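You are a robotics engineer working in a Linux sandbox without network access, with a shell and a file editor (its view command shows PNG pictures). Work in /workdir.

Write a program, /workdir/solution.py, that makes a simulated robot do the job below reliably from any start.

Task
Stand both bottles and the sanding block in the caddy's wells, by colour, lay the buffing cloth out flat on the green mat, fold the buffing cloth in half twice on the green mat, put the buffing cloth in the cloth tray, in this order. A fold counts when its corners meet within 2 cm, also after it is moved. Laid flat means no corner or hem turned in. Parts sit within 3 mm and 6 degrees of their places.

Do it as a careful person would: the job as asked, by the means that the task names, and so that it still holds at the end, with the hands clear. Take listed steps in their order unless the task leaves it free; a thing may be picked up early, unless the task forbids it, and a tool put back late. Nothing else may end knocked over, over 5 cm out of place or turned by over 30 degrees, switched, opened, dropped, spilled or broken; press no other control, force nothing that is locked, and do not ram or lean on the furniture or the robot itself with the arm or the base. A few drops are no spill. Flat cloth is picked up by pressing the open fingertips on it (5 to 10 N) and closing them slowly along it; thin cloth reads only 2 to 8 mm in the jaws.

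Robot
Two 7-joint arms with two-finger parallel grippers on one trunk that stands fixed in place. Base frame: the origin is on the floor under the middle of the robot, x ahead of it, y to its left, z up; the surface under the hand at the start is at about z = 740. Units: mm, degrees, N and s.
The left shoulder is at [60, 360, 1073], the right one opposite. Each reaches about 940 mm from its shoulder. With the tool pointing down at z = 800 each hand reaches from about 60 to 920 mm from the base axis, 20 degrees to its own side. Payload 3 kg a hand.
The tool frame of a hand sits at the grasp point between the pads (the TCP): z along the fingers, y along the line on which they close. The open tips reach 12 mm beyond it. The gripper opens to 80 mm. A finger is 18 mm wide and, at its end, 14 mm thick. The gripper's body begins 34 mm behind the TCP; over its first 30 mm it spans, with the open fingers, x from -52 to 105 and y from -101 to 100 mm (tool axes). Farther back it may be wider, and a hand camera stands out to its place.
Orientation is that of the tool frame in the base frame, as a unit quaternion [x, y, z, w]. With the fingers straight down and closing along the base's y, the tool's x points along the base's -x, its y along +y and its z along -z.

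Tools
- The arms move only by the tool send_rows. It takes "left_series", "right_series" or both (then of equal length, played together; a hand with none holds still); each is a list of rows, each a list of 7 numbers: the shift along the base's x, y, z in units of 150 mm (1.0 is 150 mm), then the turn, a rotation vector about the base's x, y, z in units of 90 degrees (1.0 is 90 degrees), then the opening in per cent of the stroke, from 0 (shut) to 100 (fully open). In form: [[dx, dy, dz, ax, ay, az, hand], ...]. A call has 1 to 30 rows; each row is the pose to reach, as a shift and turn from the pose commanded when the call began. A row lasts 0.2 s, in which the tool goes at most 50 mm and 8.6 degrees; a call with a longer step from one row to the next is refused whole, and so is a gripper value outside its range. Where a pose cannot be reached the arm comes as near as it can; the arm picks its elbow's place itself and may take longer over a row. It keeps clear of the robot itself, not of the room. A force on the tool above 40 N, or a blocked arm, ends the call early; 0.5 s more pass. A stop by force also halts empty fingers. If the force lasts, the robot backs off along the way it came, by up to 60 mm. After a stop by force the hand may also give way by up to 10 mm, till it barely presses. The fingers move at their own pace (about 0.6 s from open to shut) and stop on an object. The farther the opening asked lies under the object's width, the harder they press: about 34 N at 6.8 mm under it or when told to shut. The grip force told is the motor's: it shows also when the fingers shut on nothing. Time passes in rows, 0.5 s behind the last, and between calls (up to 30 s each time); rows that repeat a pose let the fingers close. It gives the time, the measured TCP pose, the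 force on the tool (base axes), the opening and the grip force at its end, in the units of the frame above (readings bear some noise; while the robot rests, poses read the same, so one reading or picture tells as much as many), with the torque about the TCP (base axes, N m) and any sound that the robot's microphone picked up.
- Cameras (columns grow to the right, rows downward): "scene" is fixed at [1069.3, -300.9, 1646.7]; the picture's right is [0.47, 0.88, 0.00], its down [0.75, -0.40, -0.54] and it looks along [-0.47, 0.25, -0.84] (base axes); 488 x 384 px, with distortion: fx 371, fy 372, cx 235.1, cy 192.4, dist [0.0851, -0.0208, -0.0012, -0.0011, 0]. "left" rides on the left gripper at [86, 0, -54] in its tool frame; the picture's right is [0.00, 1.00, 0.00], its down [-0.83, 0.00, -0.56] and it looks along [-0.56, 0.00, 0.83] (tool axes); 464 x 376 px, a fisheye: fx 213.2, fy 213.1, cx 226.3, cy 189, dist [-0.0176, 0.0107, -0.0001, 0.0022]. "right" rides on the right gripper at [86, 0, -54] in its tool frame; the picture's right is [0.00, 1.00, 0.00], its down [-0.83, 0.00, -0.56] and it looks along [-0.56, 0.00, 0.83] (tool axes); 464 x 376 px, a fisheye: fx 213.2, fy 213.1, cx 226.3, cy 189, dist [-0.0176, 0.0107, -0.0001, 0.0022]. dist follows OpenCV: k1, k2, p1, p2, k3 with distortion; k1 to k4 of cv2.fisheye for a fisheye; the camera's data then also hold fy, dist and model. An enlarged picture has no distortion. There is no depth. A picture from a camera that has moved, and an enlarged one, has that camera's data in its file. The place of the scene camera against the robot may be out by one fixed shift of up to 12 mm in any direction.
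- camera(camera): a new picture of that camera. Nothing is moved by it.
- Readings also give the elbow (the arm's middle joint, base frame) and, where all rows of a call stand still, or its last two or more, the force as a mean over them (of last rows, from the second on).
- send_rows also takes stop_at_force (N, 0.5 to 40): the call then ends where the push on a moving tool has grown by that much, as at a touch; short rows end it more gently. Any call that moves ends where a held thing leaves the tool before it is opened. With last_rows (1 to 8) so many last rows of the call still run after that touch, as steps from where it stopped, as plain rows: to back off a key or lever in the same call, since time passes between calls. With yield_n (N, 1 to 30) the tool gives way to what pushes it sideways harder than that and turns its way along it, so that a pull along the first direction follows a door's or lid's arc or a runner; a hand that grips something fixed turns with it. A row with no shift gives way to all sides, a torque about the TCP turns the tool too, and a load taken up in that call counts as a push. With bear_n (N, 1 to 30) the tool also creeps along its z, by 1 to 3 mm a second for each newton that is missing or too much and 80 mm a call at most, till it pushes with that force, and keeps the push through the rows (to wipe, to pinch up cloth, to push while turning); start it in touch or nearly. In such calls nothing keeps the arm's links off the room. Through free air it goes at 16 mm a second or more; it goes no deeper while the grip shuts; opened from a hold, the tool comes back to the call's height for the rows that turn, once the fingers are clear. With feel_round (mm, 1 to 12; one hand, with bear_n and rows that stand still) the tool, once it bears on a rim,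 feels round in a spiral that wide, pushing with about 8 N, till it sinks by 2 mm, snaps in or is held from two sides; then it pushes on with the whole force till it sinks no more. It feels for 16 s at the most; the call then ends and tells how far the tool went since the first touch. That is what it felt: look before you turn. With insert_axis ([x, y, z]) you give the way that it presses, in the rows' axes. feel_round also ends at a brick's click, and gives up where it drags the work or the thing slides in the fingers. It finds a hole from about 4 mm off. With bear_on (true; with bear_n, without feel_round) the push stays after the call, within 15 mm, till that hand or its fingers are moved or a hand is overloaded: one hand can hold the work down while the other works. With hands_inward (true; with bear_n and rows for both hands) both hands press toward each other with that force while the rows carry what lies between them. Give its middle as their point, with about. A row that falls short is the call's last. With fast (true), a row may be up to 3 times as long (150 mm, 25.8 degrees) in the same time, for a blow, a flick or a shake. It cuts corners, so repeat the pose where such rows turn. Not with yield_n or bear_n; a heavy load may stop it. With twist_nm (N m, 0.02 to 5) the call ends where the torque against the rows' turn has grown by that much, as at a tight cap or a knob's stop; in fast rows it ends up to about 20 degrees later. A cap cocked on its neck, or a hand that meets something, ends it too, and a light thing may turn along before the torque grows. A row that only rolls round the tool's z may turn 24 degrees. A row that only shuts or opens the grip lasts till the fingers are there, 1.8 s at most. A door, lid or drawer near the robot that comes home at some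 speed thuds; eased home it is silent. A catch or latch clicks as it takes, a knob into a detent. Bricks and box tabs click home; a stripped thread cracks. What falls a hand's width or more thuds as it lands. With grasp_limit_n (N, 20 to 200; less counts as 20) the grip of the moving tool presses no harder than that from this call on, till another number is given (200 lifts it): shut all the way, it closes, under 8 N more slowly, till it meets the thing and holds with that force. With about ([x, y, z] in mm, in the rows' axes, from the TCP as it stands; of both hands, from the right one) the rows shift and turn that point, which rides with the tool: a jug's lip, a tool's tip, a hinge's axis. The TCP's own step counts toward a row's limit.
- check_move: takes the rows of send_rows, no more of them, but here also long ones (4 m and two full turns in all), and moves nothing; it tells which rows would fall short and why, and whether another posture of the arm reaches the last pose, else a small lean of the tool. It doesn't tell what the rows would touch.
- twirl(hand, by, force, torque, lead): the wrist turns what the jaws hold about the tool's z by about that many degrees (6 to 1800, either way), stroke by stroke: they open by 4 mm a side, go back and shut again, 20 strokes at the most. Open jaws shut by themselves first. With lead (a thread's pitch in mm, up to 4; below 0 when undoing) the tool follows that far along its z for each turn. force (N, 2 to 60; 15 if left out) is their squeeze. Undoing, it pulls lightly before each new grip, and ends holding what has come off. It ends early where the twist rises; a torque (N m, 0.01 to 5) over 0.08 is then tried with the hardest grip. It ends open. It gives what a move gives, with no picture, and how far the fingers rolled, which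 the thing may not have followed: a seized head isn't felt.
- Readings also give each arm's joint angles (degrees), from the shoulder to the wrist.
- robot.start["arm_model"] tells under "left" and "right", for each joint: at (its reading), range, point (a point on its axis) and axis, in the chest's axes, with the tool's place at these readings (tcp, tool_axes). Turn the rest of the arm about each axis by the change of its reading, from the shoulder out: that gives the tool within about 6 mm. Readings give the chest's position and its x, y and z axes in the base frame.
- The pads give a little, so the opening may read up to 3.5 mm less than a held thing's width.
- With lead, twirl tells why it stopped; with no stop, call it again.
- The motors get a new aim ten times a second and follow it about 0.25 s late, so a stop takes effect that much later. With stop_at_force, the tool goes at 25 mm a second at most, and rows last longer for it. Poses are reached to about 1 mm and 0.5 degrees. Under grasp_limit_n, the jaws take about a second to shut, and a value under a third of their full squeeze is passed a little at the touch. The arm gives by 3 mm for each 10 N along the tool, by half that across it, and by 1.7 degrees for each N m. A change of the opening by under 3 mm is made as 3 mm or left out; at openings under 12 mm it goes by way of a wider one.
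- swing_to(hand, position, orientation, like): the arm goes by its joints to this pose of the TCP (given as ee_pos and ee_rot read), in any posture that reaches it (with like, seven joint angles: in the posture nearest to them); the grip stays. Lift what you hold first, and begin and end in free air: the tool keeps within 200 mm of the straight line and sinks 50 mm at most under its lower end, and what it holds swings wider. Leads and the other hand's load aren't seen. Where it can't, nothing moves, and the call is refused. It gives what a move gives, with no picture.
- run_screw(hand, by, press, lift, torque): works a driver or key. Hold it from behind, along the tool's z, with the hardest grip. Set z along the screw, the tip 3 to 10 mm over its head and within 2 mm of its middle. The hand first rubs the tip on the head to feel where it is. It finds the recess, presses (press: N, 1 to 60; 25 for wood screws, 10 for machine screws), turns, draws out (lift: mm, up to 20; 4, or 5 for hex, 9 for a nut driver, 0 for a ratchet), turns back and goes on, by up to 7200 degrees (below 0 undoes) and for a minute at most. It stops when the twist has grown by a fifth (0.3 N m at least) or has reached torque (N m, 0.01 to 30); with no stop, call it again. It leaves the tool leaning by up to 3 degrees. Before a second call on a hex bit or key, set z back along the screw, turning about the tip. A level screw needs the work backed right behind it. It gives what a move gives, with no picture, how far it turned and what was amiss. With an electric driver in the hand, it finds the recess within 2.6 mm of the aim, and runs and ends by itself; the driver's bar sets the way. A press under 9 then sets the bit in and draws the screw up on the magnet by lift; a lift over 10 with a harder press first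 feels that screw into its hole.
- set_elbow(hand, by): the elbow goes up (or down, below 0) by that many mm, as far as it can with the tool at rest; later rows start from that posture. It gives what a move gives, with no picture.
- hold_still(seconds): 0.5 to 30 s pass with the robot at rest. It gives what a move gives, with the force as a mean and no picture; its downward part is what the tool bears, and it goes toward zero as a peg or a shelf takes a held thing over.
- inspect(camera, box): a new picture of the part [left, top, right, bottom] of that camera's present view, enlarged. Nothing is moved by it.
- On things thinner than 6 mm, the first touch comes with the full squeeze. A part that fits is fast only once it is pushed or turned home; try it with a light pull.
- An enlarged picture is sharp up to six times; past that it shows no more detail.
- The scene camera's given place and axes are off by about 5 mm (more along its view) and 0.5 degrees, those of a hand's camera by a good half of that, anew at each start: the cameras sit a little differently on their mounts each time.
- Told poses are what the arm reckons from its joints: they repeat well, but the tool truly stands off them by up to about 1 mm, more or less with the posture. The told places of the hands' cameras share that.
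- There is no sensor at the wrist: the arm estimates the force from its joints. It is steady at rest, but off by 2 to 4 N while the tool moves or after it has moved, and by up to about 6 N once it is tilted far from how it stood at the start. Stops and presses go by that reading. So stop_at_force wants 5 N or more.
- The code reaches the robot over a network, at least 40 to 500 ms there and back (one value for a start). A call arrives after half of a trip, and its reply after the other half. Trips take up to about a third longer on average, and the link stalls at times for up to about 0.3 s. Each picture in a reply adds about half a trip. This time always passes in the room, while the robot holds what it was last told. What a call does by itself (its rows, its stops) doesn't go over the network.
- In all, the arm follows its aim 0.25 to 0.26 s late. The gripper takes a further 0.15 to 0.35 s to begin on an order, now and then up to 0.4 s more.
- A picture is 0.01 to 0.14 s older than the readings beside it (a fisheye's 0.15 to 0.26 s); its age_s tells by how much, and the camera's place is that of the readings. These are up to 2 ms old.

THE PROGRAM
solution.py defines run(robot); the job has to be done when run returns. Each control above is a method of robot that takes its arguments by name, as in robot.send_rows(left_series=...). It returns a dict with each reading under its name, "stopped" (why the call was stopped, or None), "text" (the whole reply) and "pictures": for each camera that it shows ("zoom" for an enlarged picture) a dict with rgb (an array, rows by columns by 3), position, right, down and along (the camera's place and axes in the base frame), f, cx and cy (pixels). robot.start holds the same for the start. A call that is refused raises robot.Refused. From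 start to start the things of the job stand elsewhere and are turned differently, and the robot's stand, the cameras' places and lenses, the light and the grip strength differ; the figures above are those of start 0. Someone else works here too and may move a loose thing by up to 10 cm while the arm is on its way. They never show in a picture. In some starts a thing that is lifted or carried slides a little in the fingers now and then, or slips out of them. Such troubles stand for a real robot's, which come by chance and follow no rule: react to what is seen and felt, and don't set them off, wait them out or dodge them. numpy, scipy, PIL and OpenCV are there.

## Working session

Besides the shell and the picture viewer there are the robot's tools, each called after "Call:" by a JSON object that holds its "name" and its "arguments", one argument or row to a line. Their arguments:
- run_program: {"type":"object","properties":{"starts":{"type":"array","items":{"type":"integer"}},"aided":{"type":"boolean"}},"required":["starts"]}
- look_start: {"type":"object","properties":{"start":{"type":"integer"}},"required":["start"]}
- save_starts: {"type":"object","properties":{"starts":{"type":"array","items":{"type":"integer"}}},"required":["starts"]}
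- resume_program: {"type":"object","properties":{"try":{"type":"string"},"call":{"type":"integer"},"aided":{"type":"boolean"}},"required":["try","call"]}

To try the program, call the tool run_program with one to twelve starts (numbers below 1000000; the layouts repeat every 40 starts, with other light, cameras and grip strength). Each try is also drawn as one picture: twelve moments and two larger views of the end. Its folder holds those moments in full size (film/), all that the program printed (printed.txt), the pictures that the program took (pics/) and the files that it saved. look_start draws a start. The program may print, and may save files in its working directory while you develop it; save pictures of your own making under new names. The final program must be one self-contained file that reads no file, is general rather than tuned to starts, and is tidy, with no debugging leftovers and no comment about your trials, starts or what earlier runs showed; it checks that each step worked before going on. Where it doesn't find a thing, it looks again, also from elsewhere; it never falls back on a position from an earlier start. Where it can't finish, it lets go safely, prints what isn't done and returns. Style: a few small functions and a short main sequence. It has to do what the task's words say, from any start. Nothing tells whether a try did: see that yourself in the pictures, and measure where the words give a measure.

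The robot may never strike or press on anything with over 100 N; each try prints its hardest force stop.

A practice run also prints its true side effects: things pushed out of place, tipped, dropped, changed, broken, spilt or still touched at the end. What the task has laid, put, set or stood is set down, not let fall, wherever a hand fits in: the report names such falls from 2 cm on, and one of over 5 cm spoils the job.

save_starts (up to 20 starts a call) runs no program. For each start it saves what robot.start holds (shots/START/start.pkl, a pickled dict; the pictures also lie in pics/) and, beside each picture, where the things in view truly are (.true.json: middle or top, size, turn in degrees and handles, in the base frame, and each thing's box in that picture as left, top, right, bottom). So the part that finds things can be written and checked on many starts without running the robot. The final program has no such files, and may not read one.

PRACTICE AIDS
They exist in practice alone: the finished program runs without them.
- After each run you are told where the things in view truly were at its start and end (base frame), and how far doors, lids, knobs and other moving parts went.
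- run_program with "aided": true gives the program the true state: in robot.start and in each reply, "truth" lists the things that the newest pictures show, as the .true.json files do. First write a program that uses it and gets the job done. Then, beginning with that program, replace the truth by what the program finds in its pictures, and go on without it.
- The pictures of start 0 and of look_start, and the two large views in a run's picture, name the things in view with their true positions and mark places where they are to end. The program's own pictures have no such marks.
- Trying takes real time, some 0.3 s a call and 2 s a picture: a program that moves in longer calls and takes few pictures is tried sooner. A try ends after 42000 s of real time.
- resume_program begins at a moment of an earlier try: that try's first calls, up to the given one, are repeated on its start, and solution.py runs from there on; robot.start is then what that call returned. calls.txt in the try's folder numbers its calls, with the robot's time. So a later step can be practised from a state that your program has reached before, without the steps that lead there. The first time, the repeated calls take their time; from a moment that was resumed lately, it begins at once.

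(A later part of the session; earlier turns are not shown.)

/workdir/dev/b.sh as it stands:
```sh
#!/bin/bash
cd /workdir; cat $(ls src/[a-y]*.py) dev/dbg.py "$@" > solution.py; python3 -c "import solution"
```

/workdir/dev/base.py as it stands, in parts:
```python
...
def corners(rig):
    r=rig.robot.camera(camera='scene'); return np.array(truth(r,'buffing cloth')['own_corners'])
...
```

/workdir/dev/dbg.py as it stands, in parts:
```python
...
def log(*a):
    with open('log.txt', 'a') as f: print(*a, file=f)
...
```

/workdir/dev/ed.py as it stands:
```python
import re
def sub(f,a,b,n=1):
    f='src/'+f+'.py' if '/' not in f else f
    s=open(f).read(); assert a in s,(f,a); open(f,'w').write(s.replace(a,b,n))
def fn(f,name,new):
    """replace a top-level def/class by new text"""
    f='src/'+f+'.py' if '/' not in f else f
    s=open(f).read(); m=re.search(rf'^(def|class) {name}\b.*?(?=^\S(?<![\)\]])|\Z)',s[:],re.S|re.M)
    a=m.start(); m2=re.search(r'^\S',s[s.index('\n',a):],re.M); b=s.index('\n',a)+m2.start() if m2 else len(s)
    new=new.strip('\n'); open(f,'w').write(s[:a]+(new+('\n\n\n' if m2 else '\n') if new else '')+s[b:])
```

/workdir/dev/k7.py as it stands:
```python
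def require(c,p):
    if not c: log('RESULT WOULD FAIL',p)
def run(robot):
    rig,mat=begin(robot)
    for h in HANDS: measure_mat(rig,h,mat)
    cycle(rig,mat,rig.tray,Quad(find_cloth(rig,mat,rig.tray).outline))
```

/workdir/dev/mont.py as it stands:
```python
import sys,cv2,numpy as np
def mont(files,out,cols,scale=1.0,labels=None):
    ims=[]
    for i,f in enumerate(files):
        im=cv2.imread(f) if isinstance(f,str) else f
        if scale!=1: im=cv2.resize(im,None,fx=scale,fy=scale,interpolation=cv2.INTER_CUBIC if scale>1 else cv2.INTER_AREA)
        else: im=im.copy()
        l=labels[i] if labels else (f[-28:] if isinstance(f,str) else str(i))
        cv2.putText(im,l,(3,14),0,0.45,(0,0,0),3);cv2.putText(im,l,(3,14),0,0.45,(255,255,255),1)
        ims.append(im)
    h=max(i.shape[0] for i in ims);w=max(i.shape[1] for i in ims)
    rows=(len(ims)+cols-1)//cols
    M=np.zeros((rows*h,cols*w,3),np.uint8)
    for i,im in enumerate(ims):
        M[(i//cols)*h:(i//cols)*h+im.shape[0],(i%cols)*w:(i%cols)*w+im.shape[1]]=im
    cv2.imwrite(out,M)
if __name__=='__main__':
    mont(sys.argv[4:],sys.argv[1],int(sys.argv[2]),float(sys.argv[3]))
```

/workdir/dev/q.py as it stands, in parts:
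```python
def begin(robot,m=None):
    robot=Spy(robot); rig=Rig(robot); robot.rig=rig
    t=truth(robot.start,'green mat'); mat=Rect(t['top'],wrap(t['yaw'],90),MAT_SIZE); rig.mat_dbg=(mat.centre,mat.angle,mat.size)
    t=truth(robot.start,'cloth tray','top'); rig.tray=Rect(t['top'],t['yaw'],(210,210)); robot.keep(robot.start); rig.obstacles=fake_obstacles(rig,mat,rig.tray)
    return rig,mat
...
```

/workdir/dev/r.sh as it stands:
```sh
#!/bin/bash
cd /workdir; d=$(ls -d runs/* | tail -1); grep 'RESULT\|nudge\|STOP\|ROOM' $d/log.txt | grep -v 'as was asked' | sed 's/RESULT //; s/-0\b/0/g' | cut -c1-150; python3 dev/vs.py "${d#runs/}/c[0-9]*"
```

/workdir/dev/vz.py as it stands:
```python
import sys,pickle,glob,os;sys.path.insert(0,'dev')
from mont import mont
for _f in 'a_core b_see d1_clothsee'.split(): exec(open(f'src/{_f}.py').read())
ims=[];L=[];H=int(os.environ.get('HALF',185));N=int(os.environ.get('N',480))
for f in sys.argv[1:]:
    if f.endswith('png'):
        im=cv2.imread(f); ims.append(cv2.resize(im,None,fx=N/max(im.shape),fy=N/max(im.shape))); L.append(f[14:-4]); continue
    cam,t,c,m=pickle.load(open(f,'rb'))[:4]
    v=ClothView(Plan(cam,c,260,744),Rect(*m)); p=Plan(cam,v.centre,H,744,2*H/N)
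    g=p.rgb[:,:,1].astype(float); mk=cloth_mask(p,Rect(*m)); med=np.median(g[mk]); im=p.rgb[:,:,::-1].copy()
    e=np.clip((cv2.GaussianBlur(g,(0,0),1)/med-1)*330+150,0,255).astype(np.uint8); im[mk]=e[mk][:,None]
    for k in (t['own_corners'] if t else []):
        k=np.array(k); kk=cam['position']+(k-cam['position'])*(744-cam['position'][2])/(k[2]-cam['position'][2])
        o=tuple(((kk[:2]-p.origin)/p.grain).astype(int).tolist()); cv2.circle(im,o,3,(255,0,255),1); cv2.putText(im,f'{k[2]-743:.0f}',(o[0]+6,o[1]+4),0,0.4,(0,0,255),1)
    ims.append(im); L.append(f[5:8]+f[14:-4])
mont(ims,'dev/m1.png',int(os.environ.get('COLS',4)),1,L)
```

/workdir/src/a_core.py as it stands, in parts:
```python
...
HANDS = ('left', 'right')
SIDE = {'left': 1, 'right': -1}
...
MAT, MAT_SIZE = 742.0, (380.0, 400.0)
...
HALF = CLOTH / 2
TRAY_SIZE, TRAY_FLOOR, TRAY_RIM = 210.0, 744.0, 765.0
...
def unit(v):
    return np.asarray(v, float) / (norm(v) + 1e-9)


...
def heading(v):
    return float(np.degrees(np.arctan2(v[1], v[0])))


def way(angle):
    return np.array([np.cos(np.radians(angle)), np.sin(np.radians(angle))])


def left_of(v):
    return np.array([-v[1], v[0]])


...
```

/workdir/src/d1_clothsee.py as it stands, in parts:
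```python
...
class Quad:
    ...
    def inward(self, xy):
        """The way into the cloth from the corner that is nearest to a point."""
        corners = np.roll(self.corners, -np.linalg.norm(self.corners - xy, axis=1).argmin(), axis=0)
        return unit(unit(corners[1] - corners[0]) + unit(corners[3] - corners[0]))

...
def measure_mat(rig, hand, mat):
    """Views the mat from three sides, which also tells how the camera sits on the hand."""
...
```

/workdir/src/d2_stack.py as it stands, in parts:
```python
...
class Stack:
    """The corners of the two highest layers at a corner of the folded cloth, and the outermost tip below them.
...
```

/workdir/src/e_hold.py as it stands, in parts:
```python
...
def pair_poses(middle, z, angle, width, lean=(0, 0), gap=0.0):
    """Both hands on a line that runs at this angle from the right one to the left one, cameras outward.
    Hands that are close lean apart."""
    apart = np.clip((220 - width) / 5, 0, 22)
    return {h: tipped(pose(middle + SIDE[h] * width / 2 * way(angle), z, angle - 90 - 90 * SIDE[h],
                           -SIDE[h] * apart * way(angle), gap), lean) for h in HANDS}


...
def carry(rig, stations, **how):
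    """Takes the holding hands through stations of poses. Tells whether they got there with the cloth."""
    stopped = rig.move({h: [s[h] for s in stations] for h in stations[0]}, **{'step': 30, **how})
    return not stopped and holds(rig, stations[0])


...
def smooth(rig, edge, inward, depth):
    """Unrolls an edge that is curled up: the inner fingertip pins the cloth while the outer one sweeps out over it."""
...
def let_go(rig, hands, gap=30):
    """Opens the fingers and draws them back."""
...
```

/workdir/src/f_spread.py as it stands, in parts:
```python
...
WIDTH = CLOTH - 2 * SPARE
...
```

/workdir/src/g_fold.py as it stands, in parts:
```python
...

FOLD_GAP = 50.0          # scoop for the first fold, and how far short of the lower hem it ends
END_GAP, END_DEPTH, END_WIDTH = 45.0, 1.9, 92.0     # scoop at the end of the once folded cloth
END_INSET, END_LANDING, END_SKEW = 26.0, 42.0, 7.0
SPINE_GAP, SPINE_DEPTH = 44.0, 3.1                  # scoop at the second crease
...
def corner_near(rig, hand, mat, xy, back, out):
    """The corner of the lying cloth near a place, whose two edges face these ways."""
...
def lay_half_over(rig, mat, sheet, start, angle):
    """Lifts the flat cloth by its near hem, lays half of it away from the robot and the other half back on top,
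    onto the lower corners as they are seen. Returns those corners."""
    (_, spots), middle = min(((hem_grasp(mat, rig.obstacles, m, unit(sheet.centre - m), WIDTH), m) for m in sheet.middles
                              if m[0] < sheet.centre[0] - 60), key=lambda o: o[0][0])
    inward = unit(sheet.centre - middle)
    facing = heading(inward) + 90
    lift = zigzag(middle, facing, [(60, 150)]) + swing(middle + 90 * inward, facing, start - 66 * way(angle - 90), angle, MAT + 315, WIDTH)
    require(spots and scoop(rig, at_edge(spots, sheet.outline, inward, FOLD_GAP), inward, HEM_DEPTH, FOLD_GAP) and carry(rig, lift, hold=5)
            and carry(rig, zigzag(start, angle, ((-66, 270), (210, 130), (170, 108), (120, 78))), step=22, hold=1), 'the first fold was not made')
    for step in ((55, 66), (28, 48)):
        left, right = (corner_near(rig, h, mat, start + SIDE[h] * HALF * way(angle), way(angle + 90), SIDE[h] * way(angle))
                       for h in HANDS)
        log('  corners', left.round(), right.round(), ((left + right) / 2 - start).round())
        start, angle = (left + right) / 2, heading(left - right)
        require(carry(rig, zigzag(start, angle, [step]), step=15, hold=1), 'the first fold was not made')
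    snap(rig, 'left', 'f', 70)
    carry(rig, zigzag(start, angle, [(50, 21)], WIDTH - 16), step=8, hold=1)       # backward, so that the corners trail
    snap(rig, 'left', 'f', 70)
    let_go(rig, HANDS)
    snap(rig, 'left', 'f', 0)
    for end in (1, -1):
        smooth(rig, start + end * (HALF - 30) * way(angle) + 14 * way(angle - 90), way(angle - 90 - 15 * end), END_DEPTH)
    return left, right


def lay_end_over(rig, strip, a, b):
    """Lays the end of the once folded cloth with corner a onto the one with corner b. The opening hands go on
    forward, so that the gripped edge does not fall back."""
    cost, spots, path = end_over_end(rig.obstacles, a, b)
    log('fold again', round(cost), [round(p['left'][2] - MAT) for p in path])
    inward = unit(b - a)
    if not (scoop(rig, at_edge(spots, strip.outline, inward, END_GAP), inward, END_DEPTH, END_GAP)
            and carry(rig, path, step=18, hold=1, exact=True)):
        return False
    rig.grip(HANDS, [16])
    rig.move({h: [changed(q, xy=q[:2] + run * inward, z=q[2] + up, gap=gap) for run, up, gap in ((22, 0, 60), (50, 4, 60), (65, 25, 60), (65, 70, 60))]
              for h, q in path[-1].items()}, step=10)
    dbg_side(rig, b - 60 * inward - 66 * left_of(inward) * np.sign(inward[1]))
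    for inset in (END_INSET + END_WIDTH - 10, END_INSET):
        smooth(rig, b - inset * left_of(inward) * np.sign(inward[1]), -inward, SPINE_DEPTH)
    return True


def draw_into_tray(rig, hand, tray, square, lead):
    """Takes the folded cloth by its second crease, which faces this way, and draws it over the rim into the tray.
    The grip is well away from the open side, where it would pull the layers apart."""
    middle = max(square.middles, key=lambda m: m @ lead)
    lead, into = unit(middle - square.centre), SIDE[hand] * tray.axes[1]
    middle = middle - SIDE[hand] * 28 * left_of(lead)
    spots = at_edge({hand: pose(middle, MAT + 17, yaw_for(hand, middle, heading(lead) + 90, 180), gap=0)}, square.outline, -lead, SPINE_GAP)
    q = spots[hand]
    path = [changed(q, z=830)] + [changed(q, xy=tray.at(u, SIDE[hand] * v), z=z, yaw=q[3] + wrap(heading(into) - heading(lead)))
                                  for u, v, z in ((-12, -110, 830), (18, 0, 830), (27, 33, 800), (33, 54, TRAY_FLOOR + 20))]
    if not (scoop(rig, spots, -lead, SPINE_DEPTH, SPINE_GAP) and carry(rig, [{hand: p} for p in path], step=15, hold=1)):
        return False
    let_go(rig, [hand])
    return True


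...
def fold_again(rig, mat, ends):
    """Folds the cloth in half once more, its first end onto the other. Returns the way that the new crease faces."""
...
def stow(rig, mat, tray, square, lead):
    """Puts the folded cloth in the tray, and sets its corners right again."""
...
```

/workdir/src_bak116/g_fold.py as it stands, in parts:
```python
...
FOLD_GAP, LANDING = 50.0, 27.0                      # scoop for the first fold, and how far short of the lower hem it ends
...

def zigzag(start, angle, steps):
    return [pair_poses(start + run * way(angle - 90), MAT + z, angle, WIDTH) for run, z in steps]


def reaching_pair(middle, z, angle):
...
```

Call:
{"name": "resume_program", "arguments": {
  "try": "080_start0",
  "call": 70,
  "aided": true
}}

```text
start 0: the program ran to its end; ended at 525 s after 179 calls; force stops 1, the hardest at 50 N; side effects: none; picture: runs/120_start0/film.png
truly, at the start (base frame, mm): polish bottle middle [852.0, -316.0, 790.0], turned -155.0 degrees; sealant bottle middle [525.0, -319.0, 786.0], turned 58.0 degrees; sanding block middle [676.0, -437.0, 763.0], turned -91.0 degrees; buffing cloth middle [568.0, 45.0, 763.0], its own corners [[608.0, -19.0, 743.0], [663.0, 52.0, 767.0], [519.0, 28.0, 743.0], [504.0, -41.0, 753.0]], 22% lying open; green mat top [609.0, -15.0, 742.0], turned 90.0 degrees; cloth tray top [691.0, 353.0, 744.0], turned 73.0 degrees; polishing caddy middle [680.0, -285.0, 754.0], turned -180.0 degrees; red plug middle [583.0, -530.0, 746.0], turned 90.0 degrees; right lamp cluster middle [485.0, -601.0, 804.0], turned 90.0 degrees; red plug middle [583.0, -580.0, 746.0], turned 90.0 degrees; red test lead middle [702.0, -555.0, 742.0]; cloth tray middle [691.0, 353.0, 752.0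], turned 73.0 degrees; blue plug middle [583.0, -630.0, 746.0], turned 90.0 degrees; blue plug middle [583.0, -680.0, 746.0], turned 90.0 degrees
truly, at the end (base frame, mm): polish bottle middle [852.0, -316.0, 790.0], turned -155.0 degrees; sealant bottle middle [525.0, -319.0, 786.0], turned 58.0 degrees; sanding block middle [676.0, -437.0, 763.0], turned -91.0 degrees; buffing cloth middle [694.0, 348.0, 750.0], its own corners [[616.0, 294.0, 745.0], [621.0, 301.0, 746.0], [651.0, 291.0, 750.0], [611.0, 310.0, 752.0]], 25% lying open; green mat top [609.0, -15.0, 742.0], turned 90.0 degrees; cloth tray top [691.0, 353.0, 744.0], turned 73.0 degrees; cloth tray middle [691.0, 353.0, 752.0], turned 73.0 degrees; right lamp cluster middle [485.0, -601.0, 804.0], turned 90.0 degrees
```

```bash
cd /workdir && COLS=7 dev/r.sh; cp dev/m1.png dev/m2.png; N=400 python3 dev/vz.py runs/120*/d*_f.png
```

```text
  STOP call 35 stopped in row 9 (left hand): the force on the tool passed its limit at 50 N (the readings are from after the stop); the commanded pose
shape [140. 299.] 5 9 call 67
stripA 0,-57,0  | given 1,0 seen 1,0,1(86) -1,-27,-2(77) 1,-29,13(78) @ 73
  nudge [-29.  -9.] 4.5 0.9 2.4
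stripA 20,-39,2  | given 1,0 seen 0,0,2(43) 1,-1,2(72) 15,1,4(74) @ 82
stripB -30,-1,1  | given -1,1 seen 5,12,0(-47) -1,0,2(80) -16,2,5(88) @ 87
  nudge [  2. -15.] 3.6 0.0 1.0
stripB -14,-2,1  | given -1,1 seen 5,12,0(-59) 4,11,0(-45) 0,-2,4(88) @ 96
apart 15.5
apart 2.5
shape [139. 301.] 13 9 call 99
shape [150. 150.] 19 14 call 136
square -10,-5,1 1,-36,4 -6,-10,19 =36/36 | given 0,1 seen 0,5,10(11) 2,-5,11(80) -8,-10,18(90) @ 140
  nudge [-9. -4.] 6.2 -1.2 0.1
square -10,-1,1 3,-30,4 -5,-2,18 =32/33 | given 0,1 seen 2,-1,3(77) 3,2,9(84) -7,-3,17(90) @ 149
apart 16.7
shape [151. 151.] 18 12 call 151
shape [149. 151.] 12 9 call 166
in tray [ 7. -5.] 20 3
tray -7,-3,1 -4,-37,5 -8,-15,19 =37/38 | given 6,8 seen -11,8,7(81) -8,-9,8(88) -10,-17,17(84) @ 170
  nudge [-20.   8.] 6.2 1.3 2.4
tray -8,-3,1 -5,-35,5 -14,8,7 =44/44 | given 6,8 seen 4,-4,4(53) -9,10,5(85) -15,7,8(94) @ 179
apart 6.9
DONE (44, 44)
```

View /workdir/dev/m2.png

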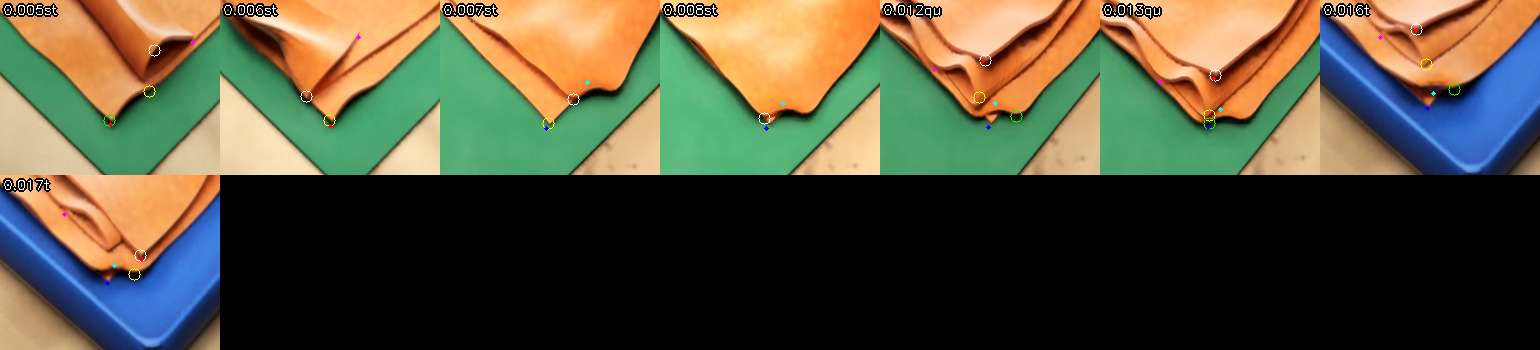

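View /workdir/dev/m1.png

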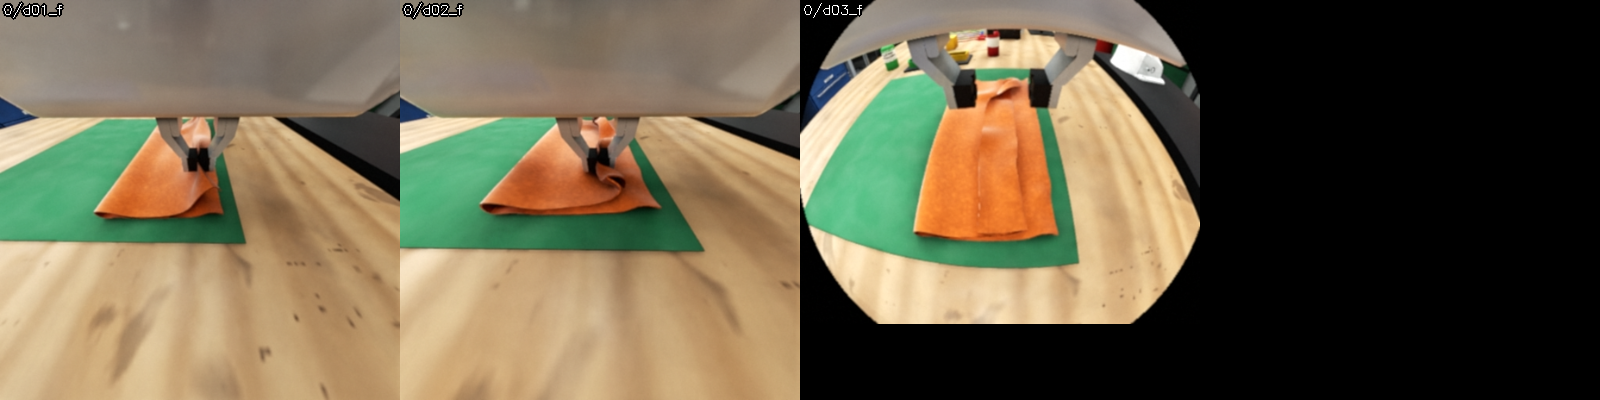

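```bash
cd /workdir && python3 - <<'EOF'
import sys; sys.path.insert(0,'dev')
from ed import *
s=open('src/g_fold.py').read(); i=s.index('    for step in ((55'); j=s.index('    return left, right')
open('src/g_fold.py','w').write(s[:i]+'''    for steps in ([(LANDING + 30, 62)], [(LANDING + 12, 38), (LANDING, 22)]):
        left, right = (corner_near(rig, h, mat, start + SIDE[h] * HALF * way(angle), way(angle + 90), SIDE[h] * way(angle))
                       for h in HANDS)
        log('  corners', left.round(), right.round(), ((left + right) / 2 - start).round())
        start, angle = (left + right) / 2, heading(left - right)
        require(carry(rig, zigzag(start, angle, steps), step=15, hold=1), 'the first fold was not made')
    let_go(rig, HANDS)
    for end in (1, -1):
        for inset in INSETS:
            if PROBE: Stack(rig, start + end * HALF * way(angle), way(angle - 90 - 45 * end), MAT)  # DBG
            smooth(rig, start + end * (HALF - inset) * way(angle) + 6 * way(angle - 90), way(angle - 90), END_DEPTH)
'''+s[j:])
sub('g_fold','FOLD_GAP = 50.0','PROBE, INSETS = 0, (13, 36)\nFOLD_GAP, LANDING = 50.0, 36.0')
fn('g_fold','zigzag','''
def zigzag(start, angle, steps):
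    return [pair_poses(start + run * way(angle - 90), MAT + z, angle, WIDTH) for run, z in steps]
''')
EOF
echo "PROBE=1" >> dev/k7.py; dev/b.sh dev/q.py dev/k7.py
```

```text
(no output)
```

Call:
{"name": "resume_program", "arguments": {
  "try": "080_start0",
  "call": 70,
  "aided": true
}}

```text
start 0: the program ran to its end; ended at 551 s after 187 calls; force stops 1, the hardest at 52 N; side effects: none; picture: runs/121_start0/film.png
truly, at the start (base frame, mm): polish bottle middle [852.0, -316.0, 790.0], turned -155.0 degrees; sealant bottle middle [525.0, -319.0, 786.0], turned 58.0 degrees; sanding block middle [676.0, -437.0, 763.0], turned -91.0 degrees; buffing cloth middle [568.0, 45.0, 763.0], its own corners [[608.0, -19.0, 743.0], [663.0, 52.0, 767.0], [519.0, 28.0, 743.0], [504.0, -41.0, 753.0]], 22% lying open; green mat top [609.0, -15.0, 742.0], turned 90.0 degrees; cloth tray top [691.0, 353.0, 744.0], turned 73.0 degrees; polishing caddy middle [680.0, -285.0, 754.0], turned -180.0 degrees; red plug middle [583.0, -530.0, 746.0], turned 90.0 degrees; right lamp cluster middle [485.0, -601.0, 804.0], turned 90.0 degrees; red plug middle [583.0, -580.0, 746.0], turned 90.0 degrees; red test lead middle [702.0, -555.0, 742.0]; cloth tray middle [691.0, 353.0, 752.0], turned 73.0 degrees; blue plug middle [583.0, -630.0, 746.0], turned 90.0 degrees; blue plug middle [583.0, -680.0, 746.0], turned 90.0 degrees
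truly, at the end (base frame, mm): polish bottle middle [852.0, -316.0, 790.0], turned -155.0 degrees; sealant bottle middle [525.0, -319.0, 786.0], turned 58.0 degrees; sanding block middle [676.0, -437.0, 763.0], turned -91.0 degrees; buffing cloth middle [695.0, 343.0, 748.0], its own corners [[612.0, 304.0, 745.0], [615.0, 296.0, 745.0], [618.0, 269.0, 760.0], [617.0, 279.0, 753.0]], 28% lying open; green mat top [609.0, -15.0, 742.0], turned 90.0 degrees; cloth tray top [691.0, 353.0, 744.0], turned 73.0 degrees; cloth tray middle [691.0, 353.0, 752.0], turned 73.0 degrees; right lamp cluster middle [485.0, -601.0, 804.0], turned 90.0 degrees
```

```bash
cd /workdir && COLS=7 dev/r.sh
```

```text
  STOP call 33 stopped in row 5 (left hand): the force on the tool passed its limit at 52 N (the readings are from after the stop); the commanded pose
stripA 6,-7,3  | given -2,1 seen 1,0,0(42) 1,-1,0(70) 2,-16,12(72) @ 50
stripA 3,-9,3  | given -1,0 seen 1,0,2(43) 1,0,2(94) -1,-8,9(86) @ 60
stripB -7,-12,-7  | given 1,6 seen 2,8,-10(-45) -1,-1,-1(91) -9,-12,-5(80) @ 72
stripB -5,-11,-3  | given 1,4 seen 3,7,-6(-35) 0,-1,0(95) -7,-10,-1(91) @ 82
shape [152. 300.] 3 5 call 90
stripA -3,-17,3  | given 0,-1 seen 0,-1,1(43) 0,-1,1(84) -3,-16,5(93) @ 95
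  nudge [-16. -12.] 2.9 -1.4 1.6
stripA 10,2,0  | given 1,0 seen 0,0,3(43) 0,-1,2(78) 9,1,3(95) @ 106
stripB -4,-11,-3  | given -1,4 seen 3,8,-6(-34) 0,0,0(95) -5,-12,-1(93) @ 111
  nudge [-11.  -5.] 3.6 0.7 0.5
stripB 0,-4,2  | given -1,3 seen 2,9,0(-11) -1,1,2(74) 1,-2,5(96) @ 120
apart 9.4
apart 4.8
shape [151. 300.] 6 5 call 122
  STOP call 132 stopped in row 11 (left hand): the held thing left the tool; the commanded pose is now the measured one
shape [152. 161.] 5 4 call 153
square 0,-4,1 26,-1,1 3,-2,4 =26/26 | given -1,1 seen 25,0,3(91) 3,1,10(86) -7,-6,17(90) @ 157
apart 35.0
WOULD FAIL the corners of the folded cloth are 35 mm apart
shape [153. 161.] 5 4 call 159
shape [150. 159.] 13 10 call 174
in tray [12. -9.] 4 7
tray 1,-5,1 33,-11,1 9,-11,5 =35/35 | given 36,0 seen 16,7,0(-86) 29,-4,14(83) 9,-10,7(84) @ 178
  nudge [ -5. -11.] 5.6 0.0 2.8
tray 7,-4,0 34,-11,15 24,-9,8 =36/39 | given 36,0 seen 19,5,0(-58) 27,-4,13(46) 22,-9,8(96) @ 187
apart 10.3
DONE (36, 39)
```

View /workdir/dev/m1.png

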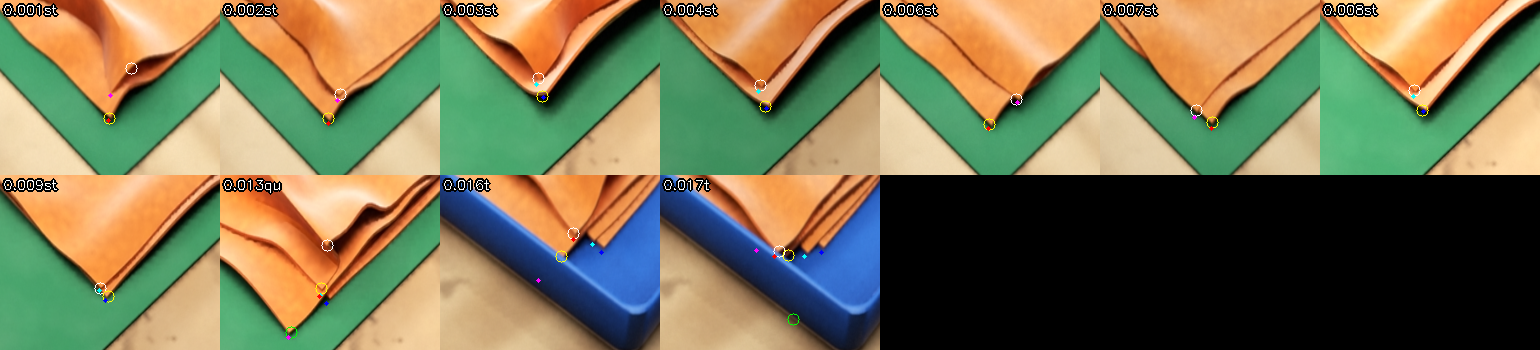

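```bash
cd /workdir && python3 - <<'EOF'
import sys; sys.path.insert(0,'dev')
from ed import *
sub('g_fold','26.0, 42.0, 7.0','26.0, 56.0, 8.0')
sub('g_fold','''    for inset in (END_INSET + END_WIDTH - 10, END_INSET):
        smooth(rig, b - inset * left_of(inward) * np.sign(inward[1]), -inward, SPINE_DEPTH)''','''    for inset in (110, 44, 20):
        if PROBE: Stack(rig, b, -unit(inward + left_of(inward) * np.sign(inward[1])), MAT)  # DBG
        smooth(rig, b - 14 * inward - inset * left_of(inward) * np.sign(inward[1]), -inward, SPINE_DEPTH)''')
sub('g_fold','((-12, -110, 830), (18, 0, 830), (27, 33, 800), (33, 54, TRAY_FLOOR + 20))','((-14, -110, 830), (16, 7, 830), (25, 40, 800), (30, 61, TRAY_FLOOR + 20))')
EOF
cat > dev/k7.py <<'EOF'
def require(c,p):
    if not c: log('RESULT WOULD FAIL',p)
def run(robot):
    rig,mat=begin(robot); rig.side=1; rig.order=[0,1,2,3]
    for h in HANDS: measure_mat(rig,h,mat)
    C=corners(rig); log('RESULT',C.round().tolist()); square,lead=fold_again(rig,mat,[C[[2,3]],C[[1,0]]]); stow(rig,mat,rig.tray,square,lead)
PROBE=1
EOF
dev/b.sh dev/q.py dev/k7.py
```

```text
(no output)
```

Call:
{"name": "resume_program", "arguments": {
  "try": "121_start0",
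  "call": 190,
  "aided": true
}}

```text
start 0: the program ran to its end; ended at 642 s after 123 calls; force stops 1, the hardest at 52 N; side effects: none; picture: runs/122_start0/film.png
truly, at the start (base frame, mm): polish bottle middle [852.0, -316.0, 790.0], turned -155.0 degrees; sealant bottle middle [525.0, -319.0, 786.0], turned 58.0 degrees; sanding block middle [676.0, -437.0, 763.0], turned -91.0 degrees; buffing cloth middle [568.0, 45.0, 763.0], its own corners [[608.0, -19.0, 743.0], [663.0, 52.0, 767.0], [519.0, 28.0, 743.0], [504.0, -41.0, 753.0]], 22% lying open; green mat top [609.0, -15.0, 742.0], turned 90.0 degrees; cloth tray top [691.0, 353.0, 744.0], turned 73.0 degrees; polishing caddy middle [680.0, -285.0, 754.0], turned -180.0 degrees; red plug middle [583.0, -530.0, 746.0], turned 90.0 degrees; right lamp cluster middle [485.0, -601.0, 804.0], turned 90.0 degrees; red plug middle [583.0, -580.0, 746.0], turned 90.0 degrees; red test lead middle [702.0, -555.0, 742.0]; cloth tray middle [691.0, 353.0, 752.0], turned 73.0 degrees; blue plug middle [583.0, -630.0, 746.0], turned 90.0 degrees; blue plug middle [583.0, -680.0, 746.0], turned 90.0 degrees
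truly, at the end (base frame, mm): polish bottle middle [852.0, -316.0, 790.0], turned -155.0 degrees; sealant bottle middle [525.0, -319.0, 786.0], turned 58.0 degrees; sanding block middle [676.0, -437.0, 763.0], turned -91.0 degrees; buffing cloth middle [684.0, 346.0, 749.0], its own corners [[593.0, 304.0, 745.0], [595.0, 301.0, 746.0], [598.0, 293.0, 754.0], [598.0, 310.0, 759.0]], 26% lying open; green mat top [609.0, -15.0, 742.0], turned 90.0 degrees; cloth tray top [691.0, 353.0, 744.0], turned 73.0 degrees; cloth tray middle [691.0, 353.0, 752.0], turned 73.0 degrees; right lamp cluster middle [485.0, -601.0, 804.0], turned 90.0 degrees
```

```bash
cd /workdir && COLS=7 dev/r.sh
```

```text
[[436.0, -132.0, 743.0], [440.0, -132.0, 745.0], [438.0, 158.0, 745.0], [439.0, 162.0, 744.0]]
shape [150. 300.] 6 5 call 21
  STOP call 33 stopped in row 11 (left hand): the held thing left the tool; the commanded pose is now the measured one
square -1,-4,2 -12,-11,11 -27,-19,20 =33/39 | given 0,-2 seen 2,9,26(35) -16,-4,18(51) -35,-13,10(75) @ 43
square -1,-4,2 -17,-13,10 -29,-17,19 =34/39 | given 0,-2 seen -1,-3,5(92) -21,-12,8(76) -39,-14,8(76) @ 53
square 0,-3,2 -13,-14,7 -25,-12,12 =28/30 | given 0,-2 seen -1,-2,5(95) -17,-14,6(89) -28,-11,12(88) @ 63
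shape [156. 163.] 9 9 call 72
square 0,-4,2 -15,-15,8 -25,-12,13 =28/31 | given 0,-2 seen 0,-2,5(94) -2,5,29(76) -29,-11,12(87) @ 76
  nudge [ -4. -18.] 5.3 0.4 2.3
square 2,-4,1 -10,-13,10 -12,-8,13 =16/19 | given 0,-2 seen -1,1,2(89) -8,0,6(83) -15,-8,12(91) @ 85
  nudge [ -4. -11.] 5.5 -1.1 0.3
square 2,-3,1 -4,-10,12 -6,-5,13 =11/16 | given 0,-2 seen 0,1,2(93) -3,0,6(85) -8,-4,13(92) @ 94
apart 15.7
shape [152. 154.] 7 6 call 96
shape [151. 160.] 9 8 call 110
in tray [2. 0.] 17 -2
tray 0,-3,1 -16,-13,9 -34,-7,13 =35/37 | given 2,0 seen 0,-3,3(95) -17,-13,9(82) -37,-7,12(84) @ 114
  nudge [-14. -26.] 5.3 0.6 2.3
tray 2,-3,1 9,-8,9 -7,-3,14 =17/18 | given 2,0 seen 3,1,6(77) 8,-7,10(85) -8,-2,14(92) @ 123
apart 17.5
WOULD FAIL the corners of the folded cloth are 17 mm apart
```

View /workdir/dev/m1.png

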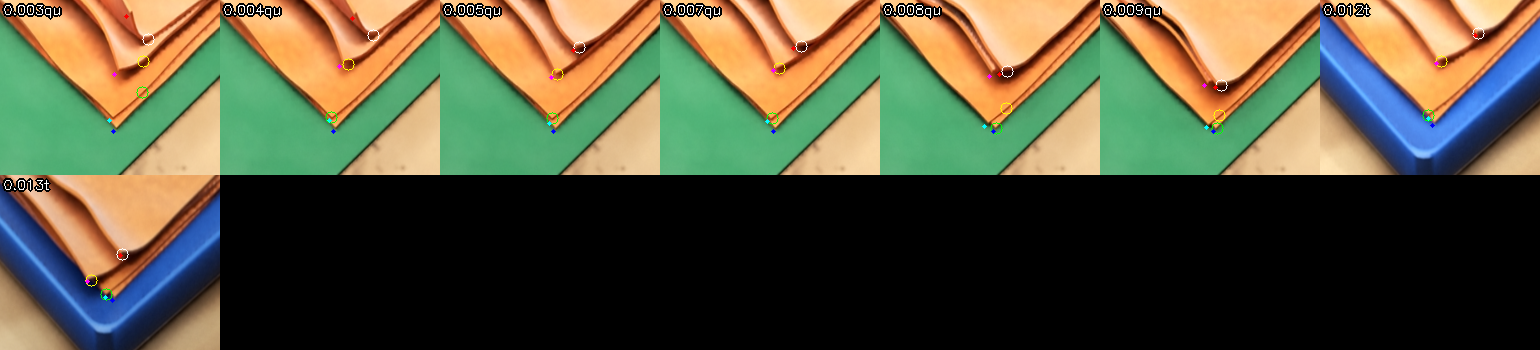

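```bash
cd /workdir && grep -A14 '^fold once' runs/111_start6/log.txt | grep -v 'level\|as was asked' | cut -c1-230 | head -24; grep -A9 '^fold again' runs/111_start16/log.txt | grep -v 'level\|as was asked' | cut -c1-200 | head -8; for d in runs/111_*; do echo -n "${d#runs/111_start}: "; grep -h '^RESULT flat\|^  ->\|^RESULT the' $d/log.txt | sed 's/^  -> \(.\)\(.\).*/\1\2/; s/RESULT flat.*/|/; s/RESULT the.*/X/; s/ti/./; s/sl/s/; s/SQ/Q/; s/tu/t/' | tr -d '\n'; echo; done
```

```text
fold once [-121.   15.] 72 call 187
  pressed [(-0.2, 6.7, -0.42), (0.6, 7.8, -0.3)]
  depth [2.3 1.2] 50.0
  STOP call 203 stopped in row 6 (left hand): the force on the tool passed its limit at 40 N (the readings are from after the stop); the commanded pose is now the measured one
  shut [2.6, 2.4] call 205
  call 207 left hand out of reach, approached as far as the arm can: row 18 (row 18: the arm is stretched; short by 7.0 mm and 0.0 degrees)
settle left [-53.0, -39.7, 33.0, 131.3, 20.6, 83.9, -28.5] -> [-10.0, -31.7, 1.0, 132.1, 0.2, 79.7, -9.3] 2.2 None
RESULT fold 1 not made
RESULT real 951
d13_top t 547.7 call 216 [77.5, 79.9] [[695, -339, 783], [768, -233, 769], [724, -63, 743], [549, -292, 743]] 0.58
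--
fold once [-121.   15.] 72 call 274
  pressed [(-0.1, 6.3, -0.3), (0.3, 9.5, -0.22)]
  depth [2.2 1.2] 50.0
  shut [2.4, 2.4] call 289
  call 291 left hand out of reach, approached as far as the arm can: row 17 (row 17: the arm is stretched; short by 5.0 mm and 0.0 degrees)
RESULT fold 1 not made
RESULT real 1337
settle right [29.7, 30.2, -26.2, 70.7, 11.9, 89.9, -6.2] -> [11.4, 27.7, -0.3, 71.5, 0.3, 88.7, -0.1] 1.8 None
d18_top t 768.6 call 300 [79.9, 79.9] [[537, -317, 743], [710, -97, 765], [788, -210, 744], [689, -324, 763]] 0.6
  quad [[527, -304], [676, -394], [879, -255], [705, -69]] [213. 267.] 31.6 26.2
--
fold once [-121.   15.] 72 call 418
  pressed [(-0.4, 6.4, -0.49), (0.2, 7.5, -0.24)]
fold again 610 [50, 86, 100, 88, 34]
  call 151 left hand out of reach, approached as far as the arm can: row 6 (row 6: the arm is stretched; short by 27.0 mm and 0.0 degrees)
  call 152 right hand out of reach, approached as far as the arm can: row 3 (row 3: the arm would meet the other arm; short by 34.0 mm and 0.0 degrees)
settle right [13.2, 28.0, 10.8, 119.2, -58.6, 8.0, 64.5] -> [-9.9, -31.6, 0.6, 132.0, 0.4, 79.7, -9.2] 3.2 None
d10_s t 426.7 call 155 [77.8, 44.0] [[536, 216, 748], [610, -61, 743], [620, -68, 743], [551, 212, 750]] 0.51
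  quad [[606, -73], [748, -40], [681, 251], [533, 217]] [149. 299.] 4.1 4.3
RESULT strip B 8,14,-2 A 9,8,0 [149. 299.] 4 4 call 155
settle left [25.9, -36.4, -26.7, 131.7, -15.7, 82.1, 6.1] -> [-10.0, -31.8, 0.8, 132.2, 0.6, 79.4, -9.6] 2.2 None
1: ..ssQ|....ss...sQt|
10: .................sQ|........ssQtQsQ|
11: .sQ|....ssQ|...ss...............X
12: ..sQsQt|.........sss...ssQt|
14: ..sQ|..sQ|....sQ|
16: ..sQ|sQ|.....sss...ssQ|
17: ...sQ|..ssQ.sQ|..............sQtQsQX
2: .ssQ|....sQt.sQ|
3: ..sQ|.sssQ|....ssQ|
4: .sQ|...s.ssQ|...s.sQ|
6: ..sQtQ|sQ|sQtQ|
8: .sQ|..s..........ss.....X.ssQ|
```

```bash
cd /workdir && cat > dev/stall.py <<'EOF'
import sys,re,glob
out=[]
for d in sorted(glob.glob('runs/'+sys.argv[1])):
    last=None; run=[]; 
    for l in open(d+'/log.txt'):
        m=re.match(r'(d\d+_top\w*) ',l)
        if m: last=m.group(1)
        if l.startswith('  -> tip'): run.append(f'{d}/{last}.pkl')
        elif l.startswith(('  ->','RESULT')):
            if len(run)>=int(sys.argv[2]): out+=run[1:1+int(sys.argv[3])]
            run=[]
print(*out)
EOF
COLS=8 N=230 HALF=210 python3 dev/vz.py $(python3 dev/stall.py '111*' 9 8); grep -A4 -- '-> tip' runs/111_start10/log.txt | grep 'tip\|shut' | head -24 | tr '\n' ' ' | sed 's/  */ /g; s/call [0-9]*//g'
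```

```text
 -> tip . [0. 0.] -30 shut [3.8]  -> tip . [0. 0.] 30 shut [4.3]  -> tip . [ 0. -50.] 30 shut [4.1]  -> tip . [0. 0.] -30 shut [3.5]  -> tip . [0. 0.] 30 shut [3.0]  -> tip . [ 0. -50.] 30 shut [6.5]  -> tip . [0. 0.] -30 shut [2.7]  -> tip . [0. 0.] 30 shut [3.0]  -> tip . [ 0. -50.] 30 shut [3.0]  -> tip . [0. 0.] -30 shut [3.0]  -> tip . [0. 0.] 30 shut [3.0]  -> tip . [ 0. -50.] 30 shut [7.3]  
```

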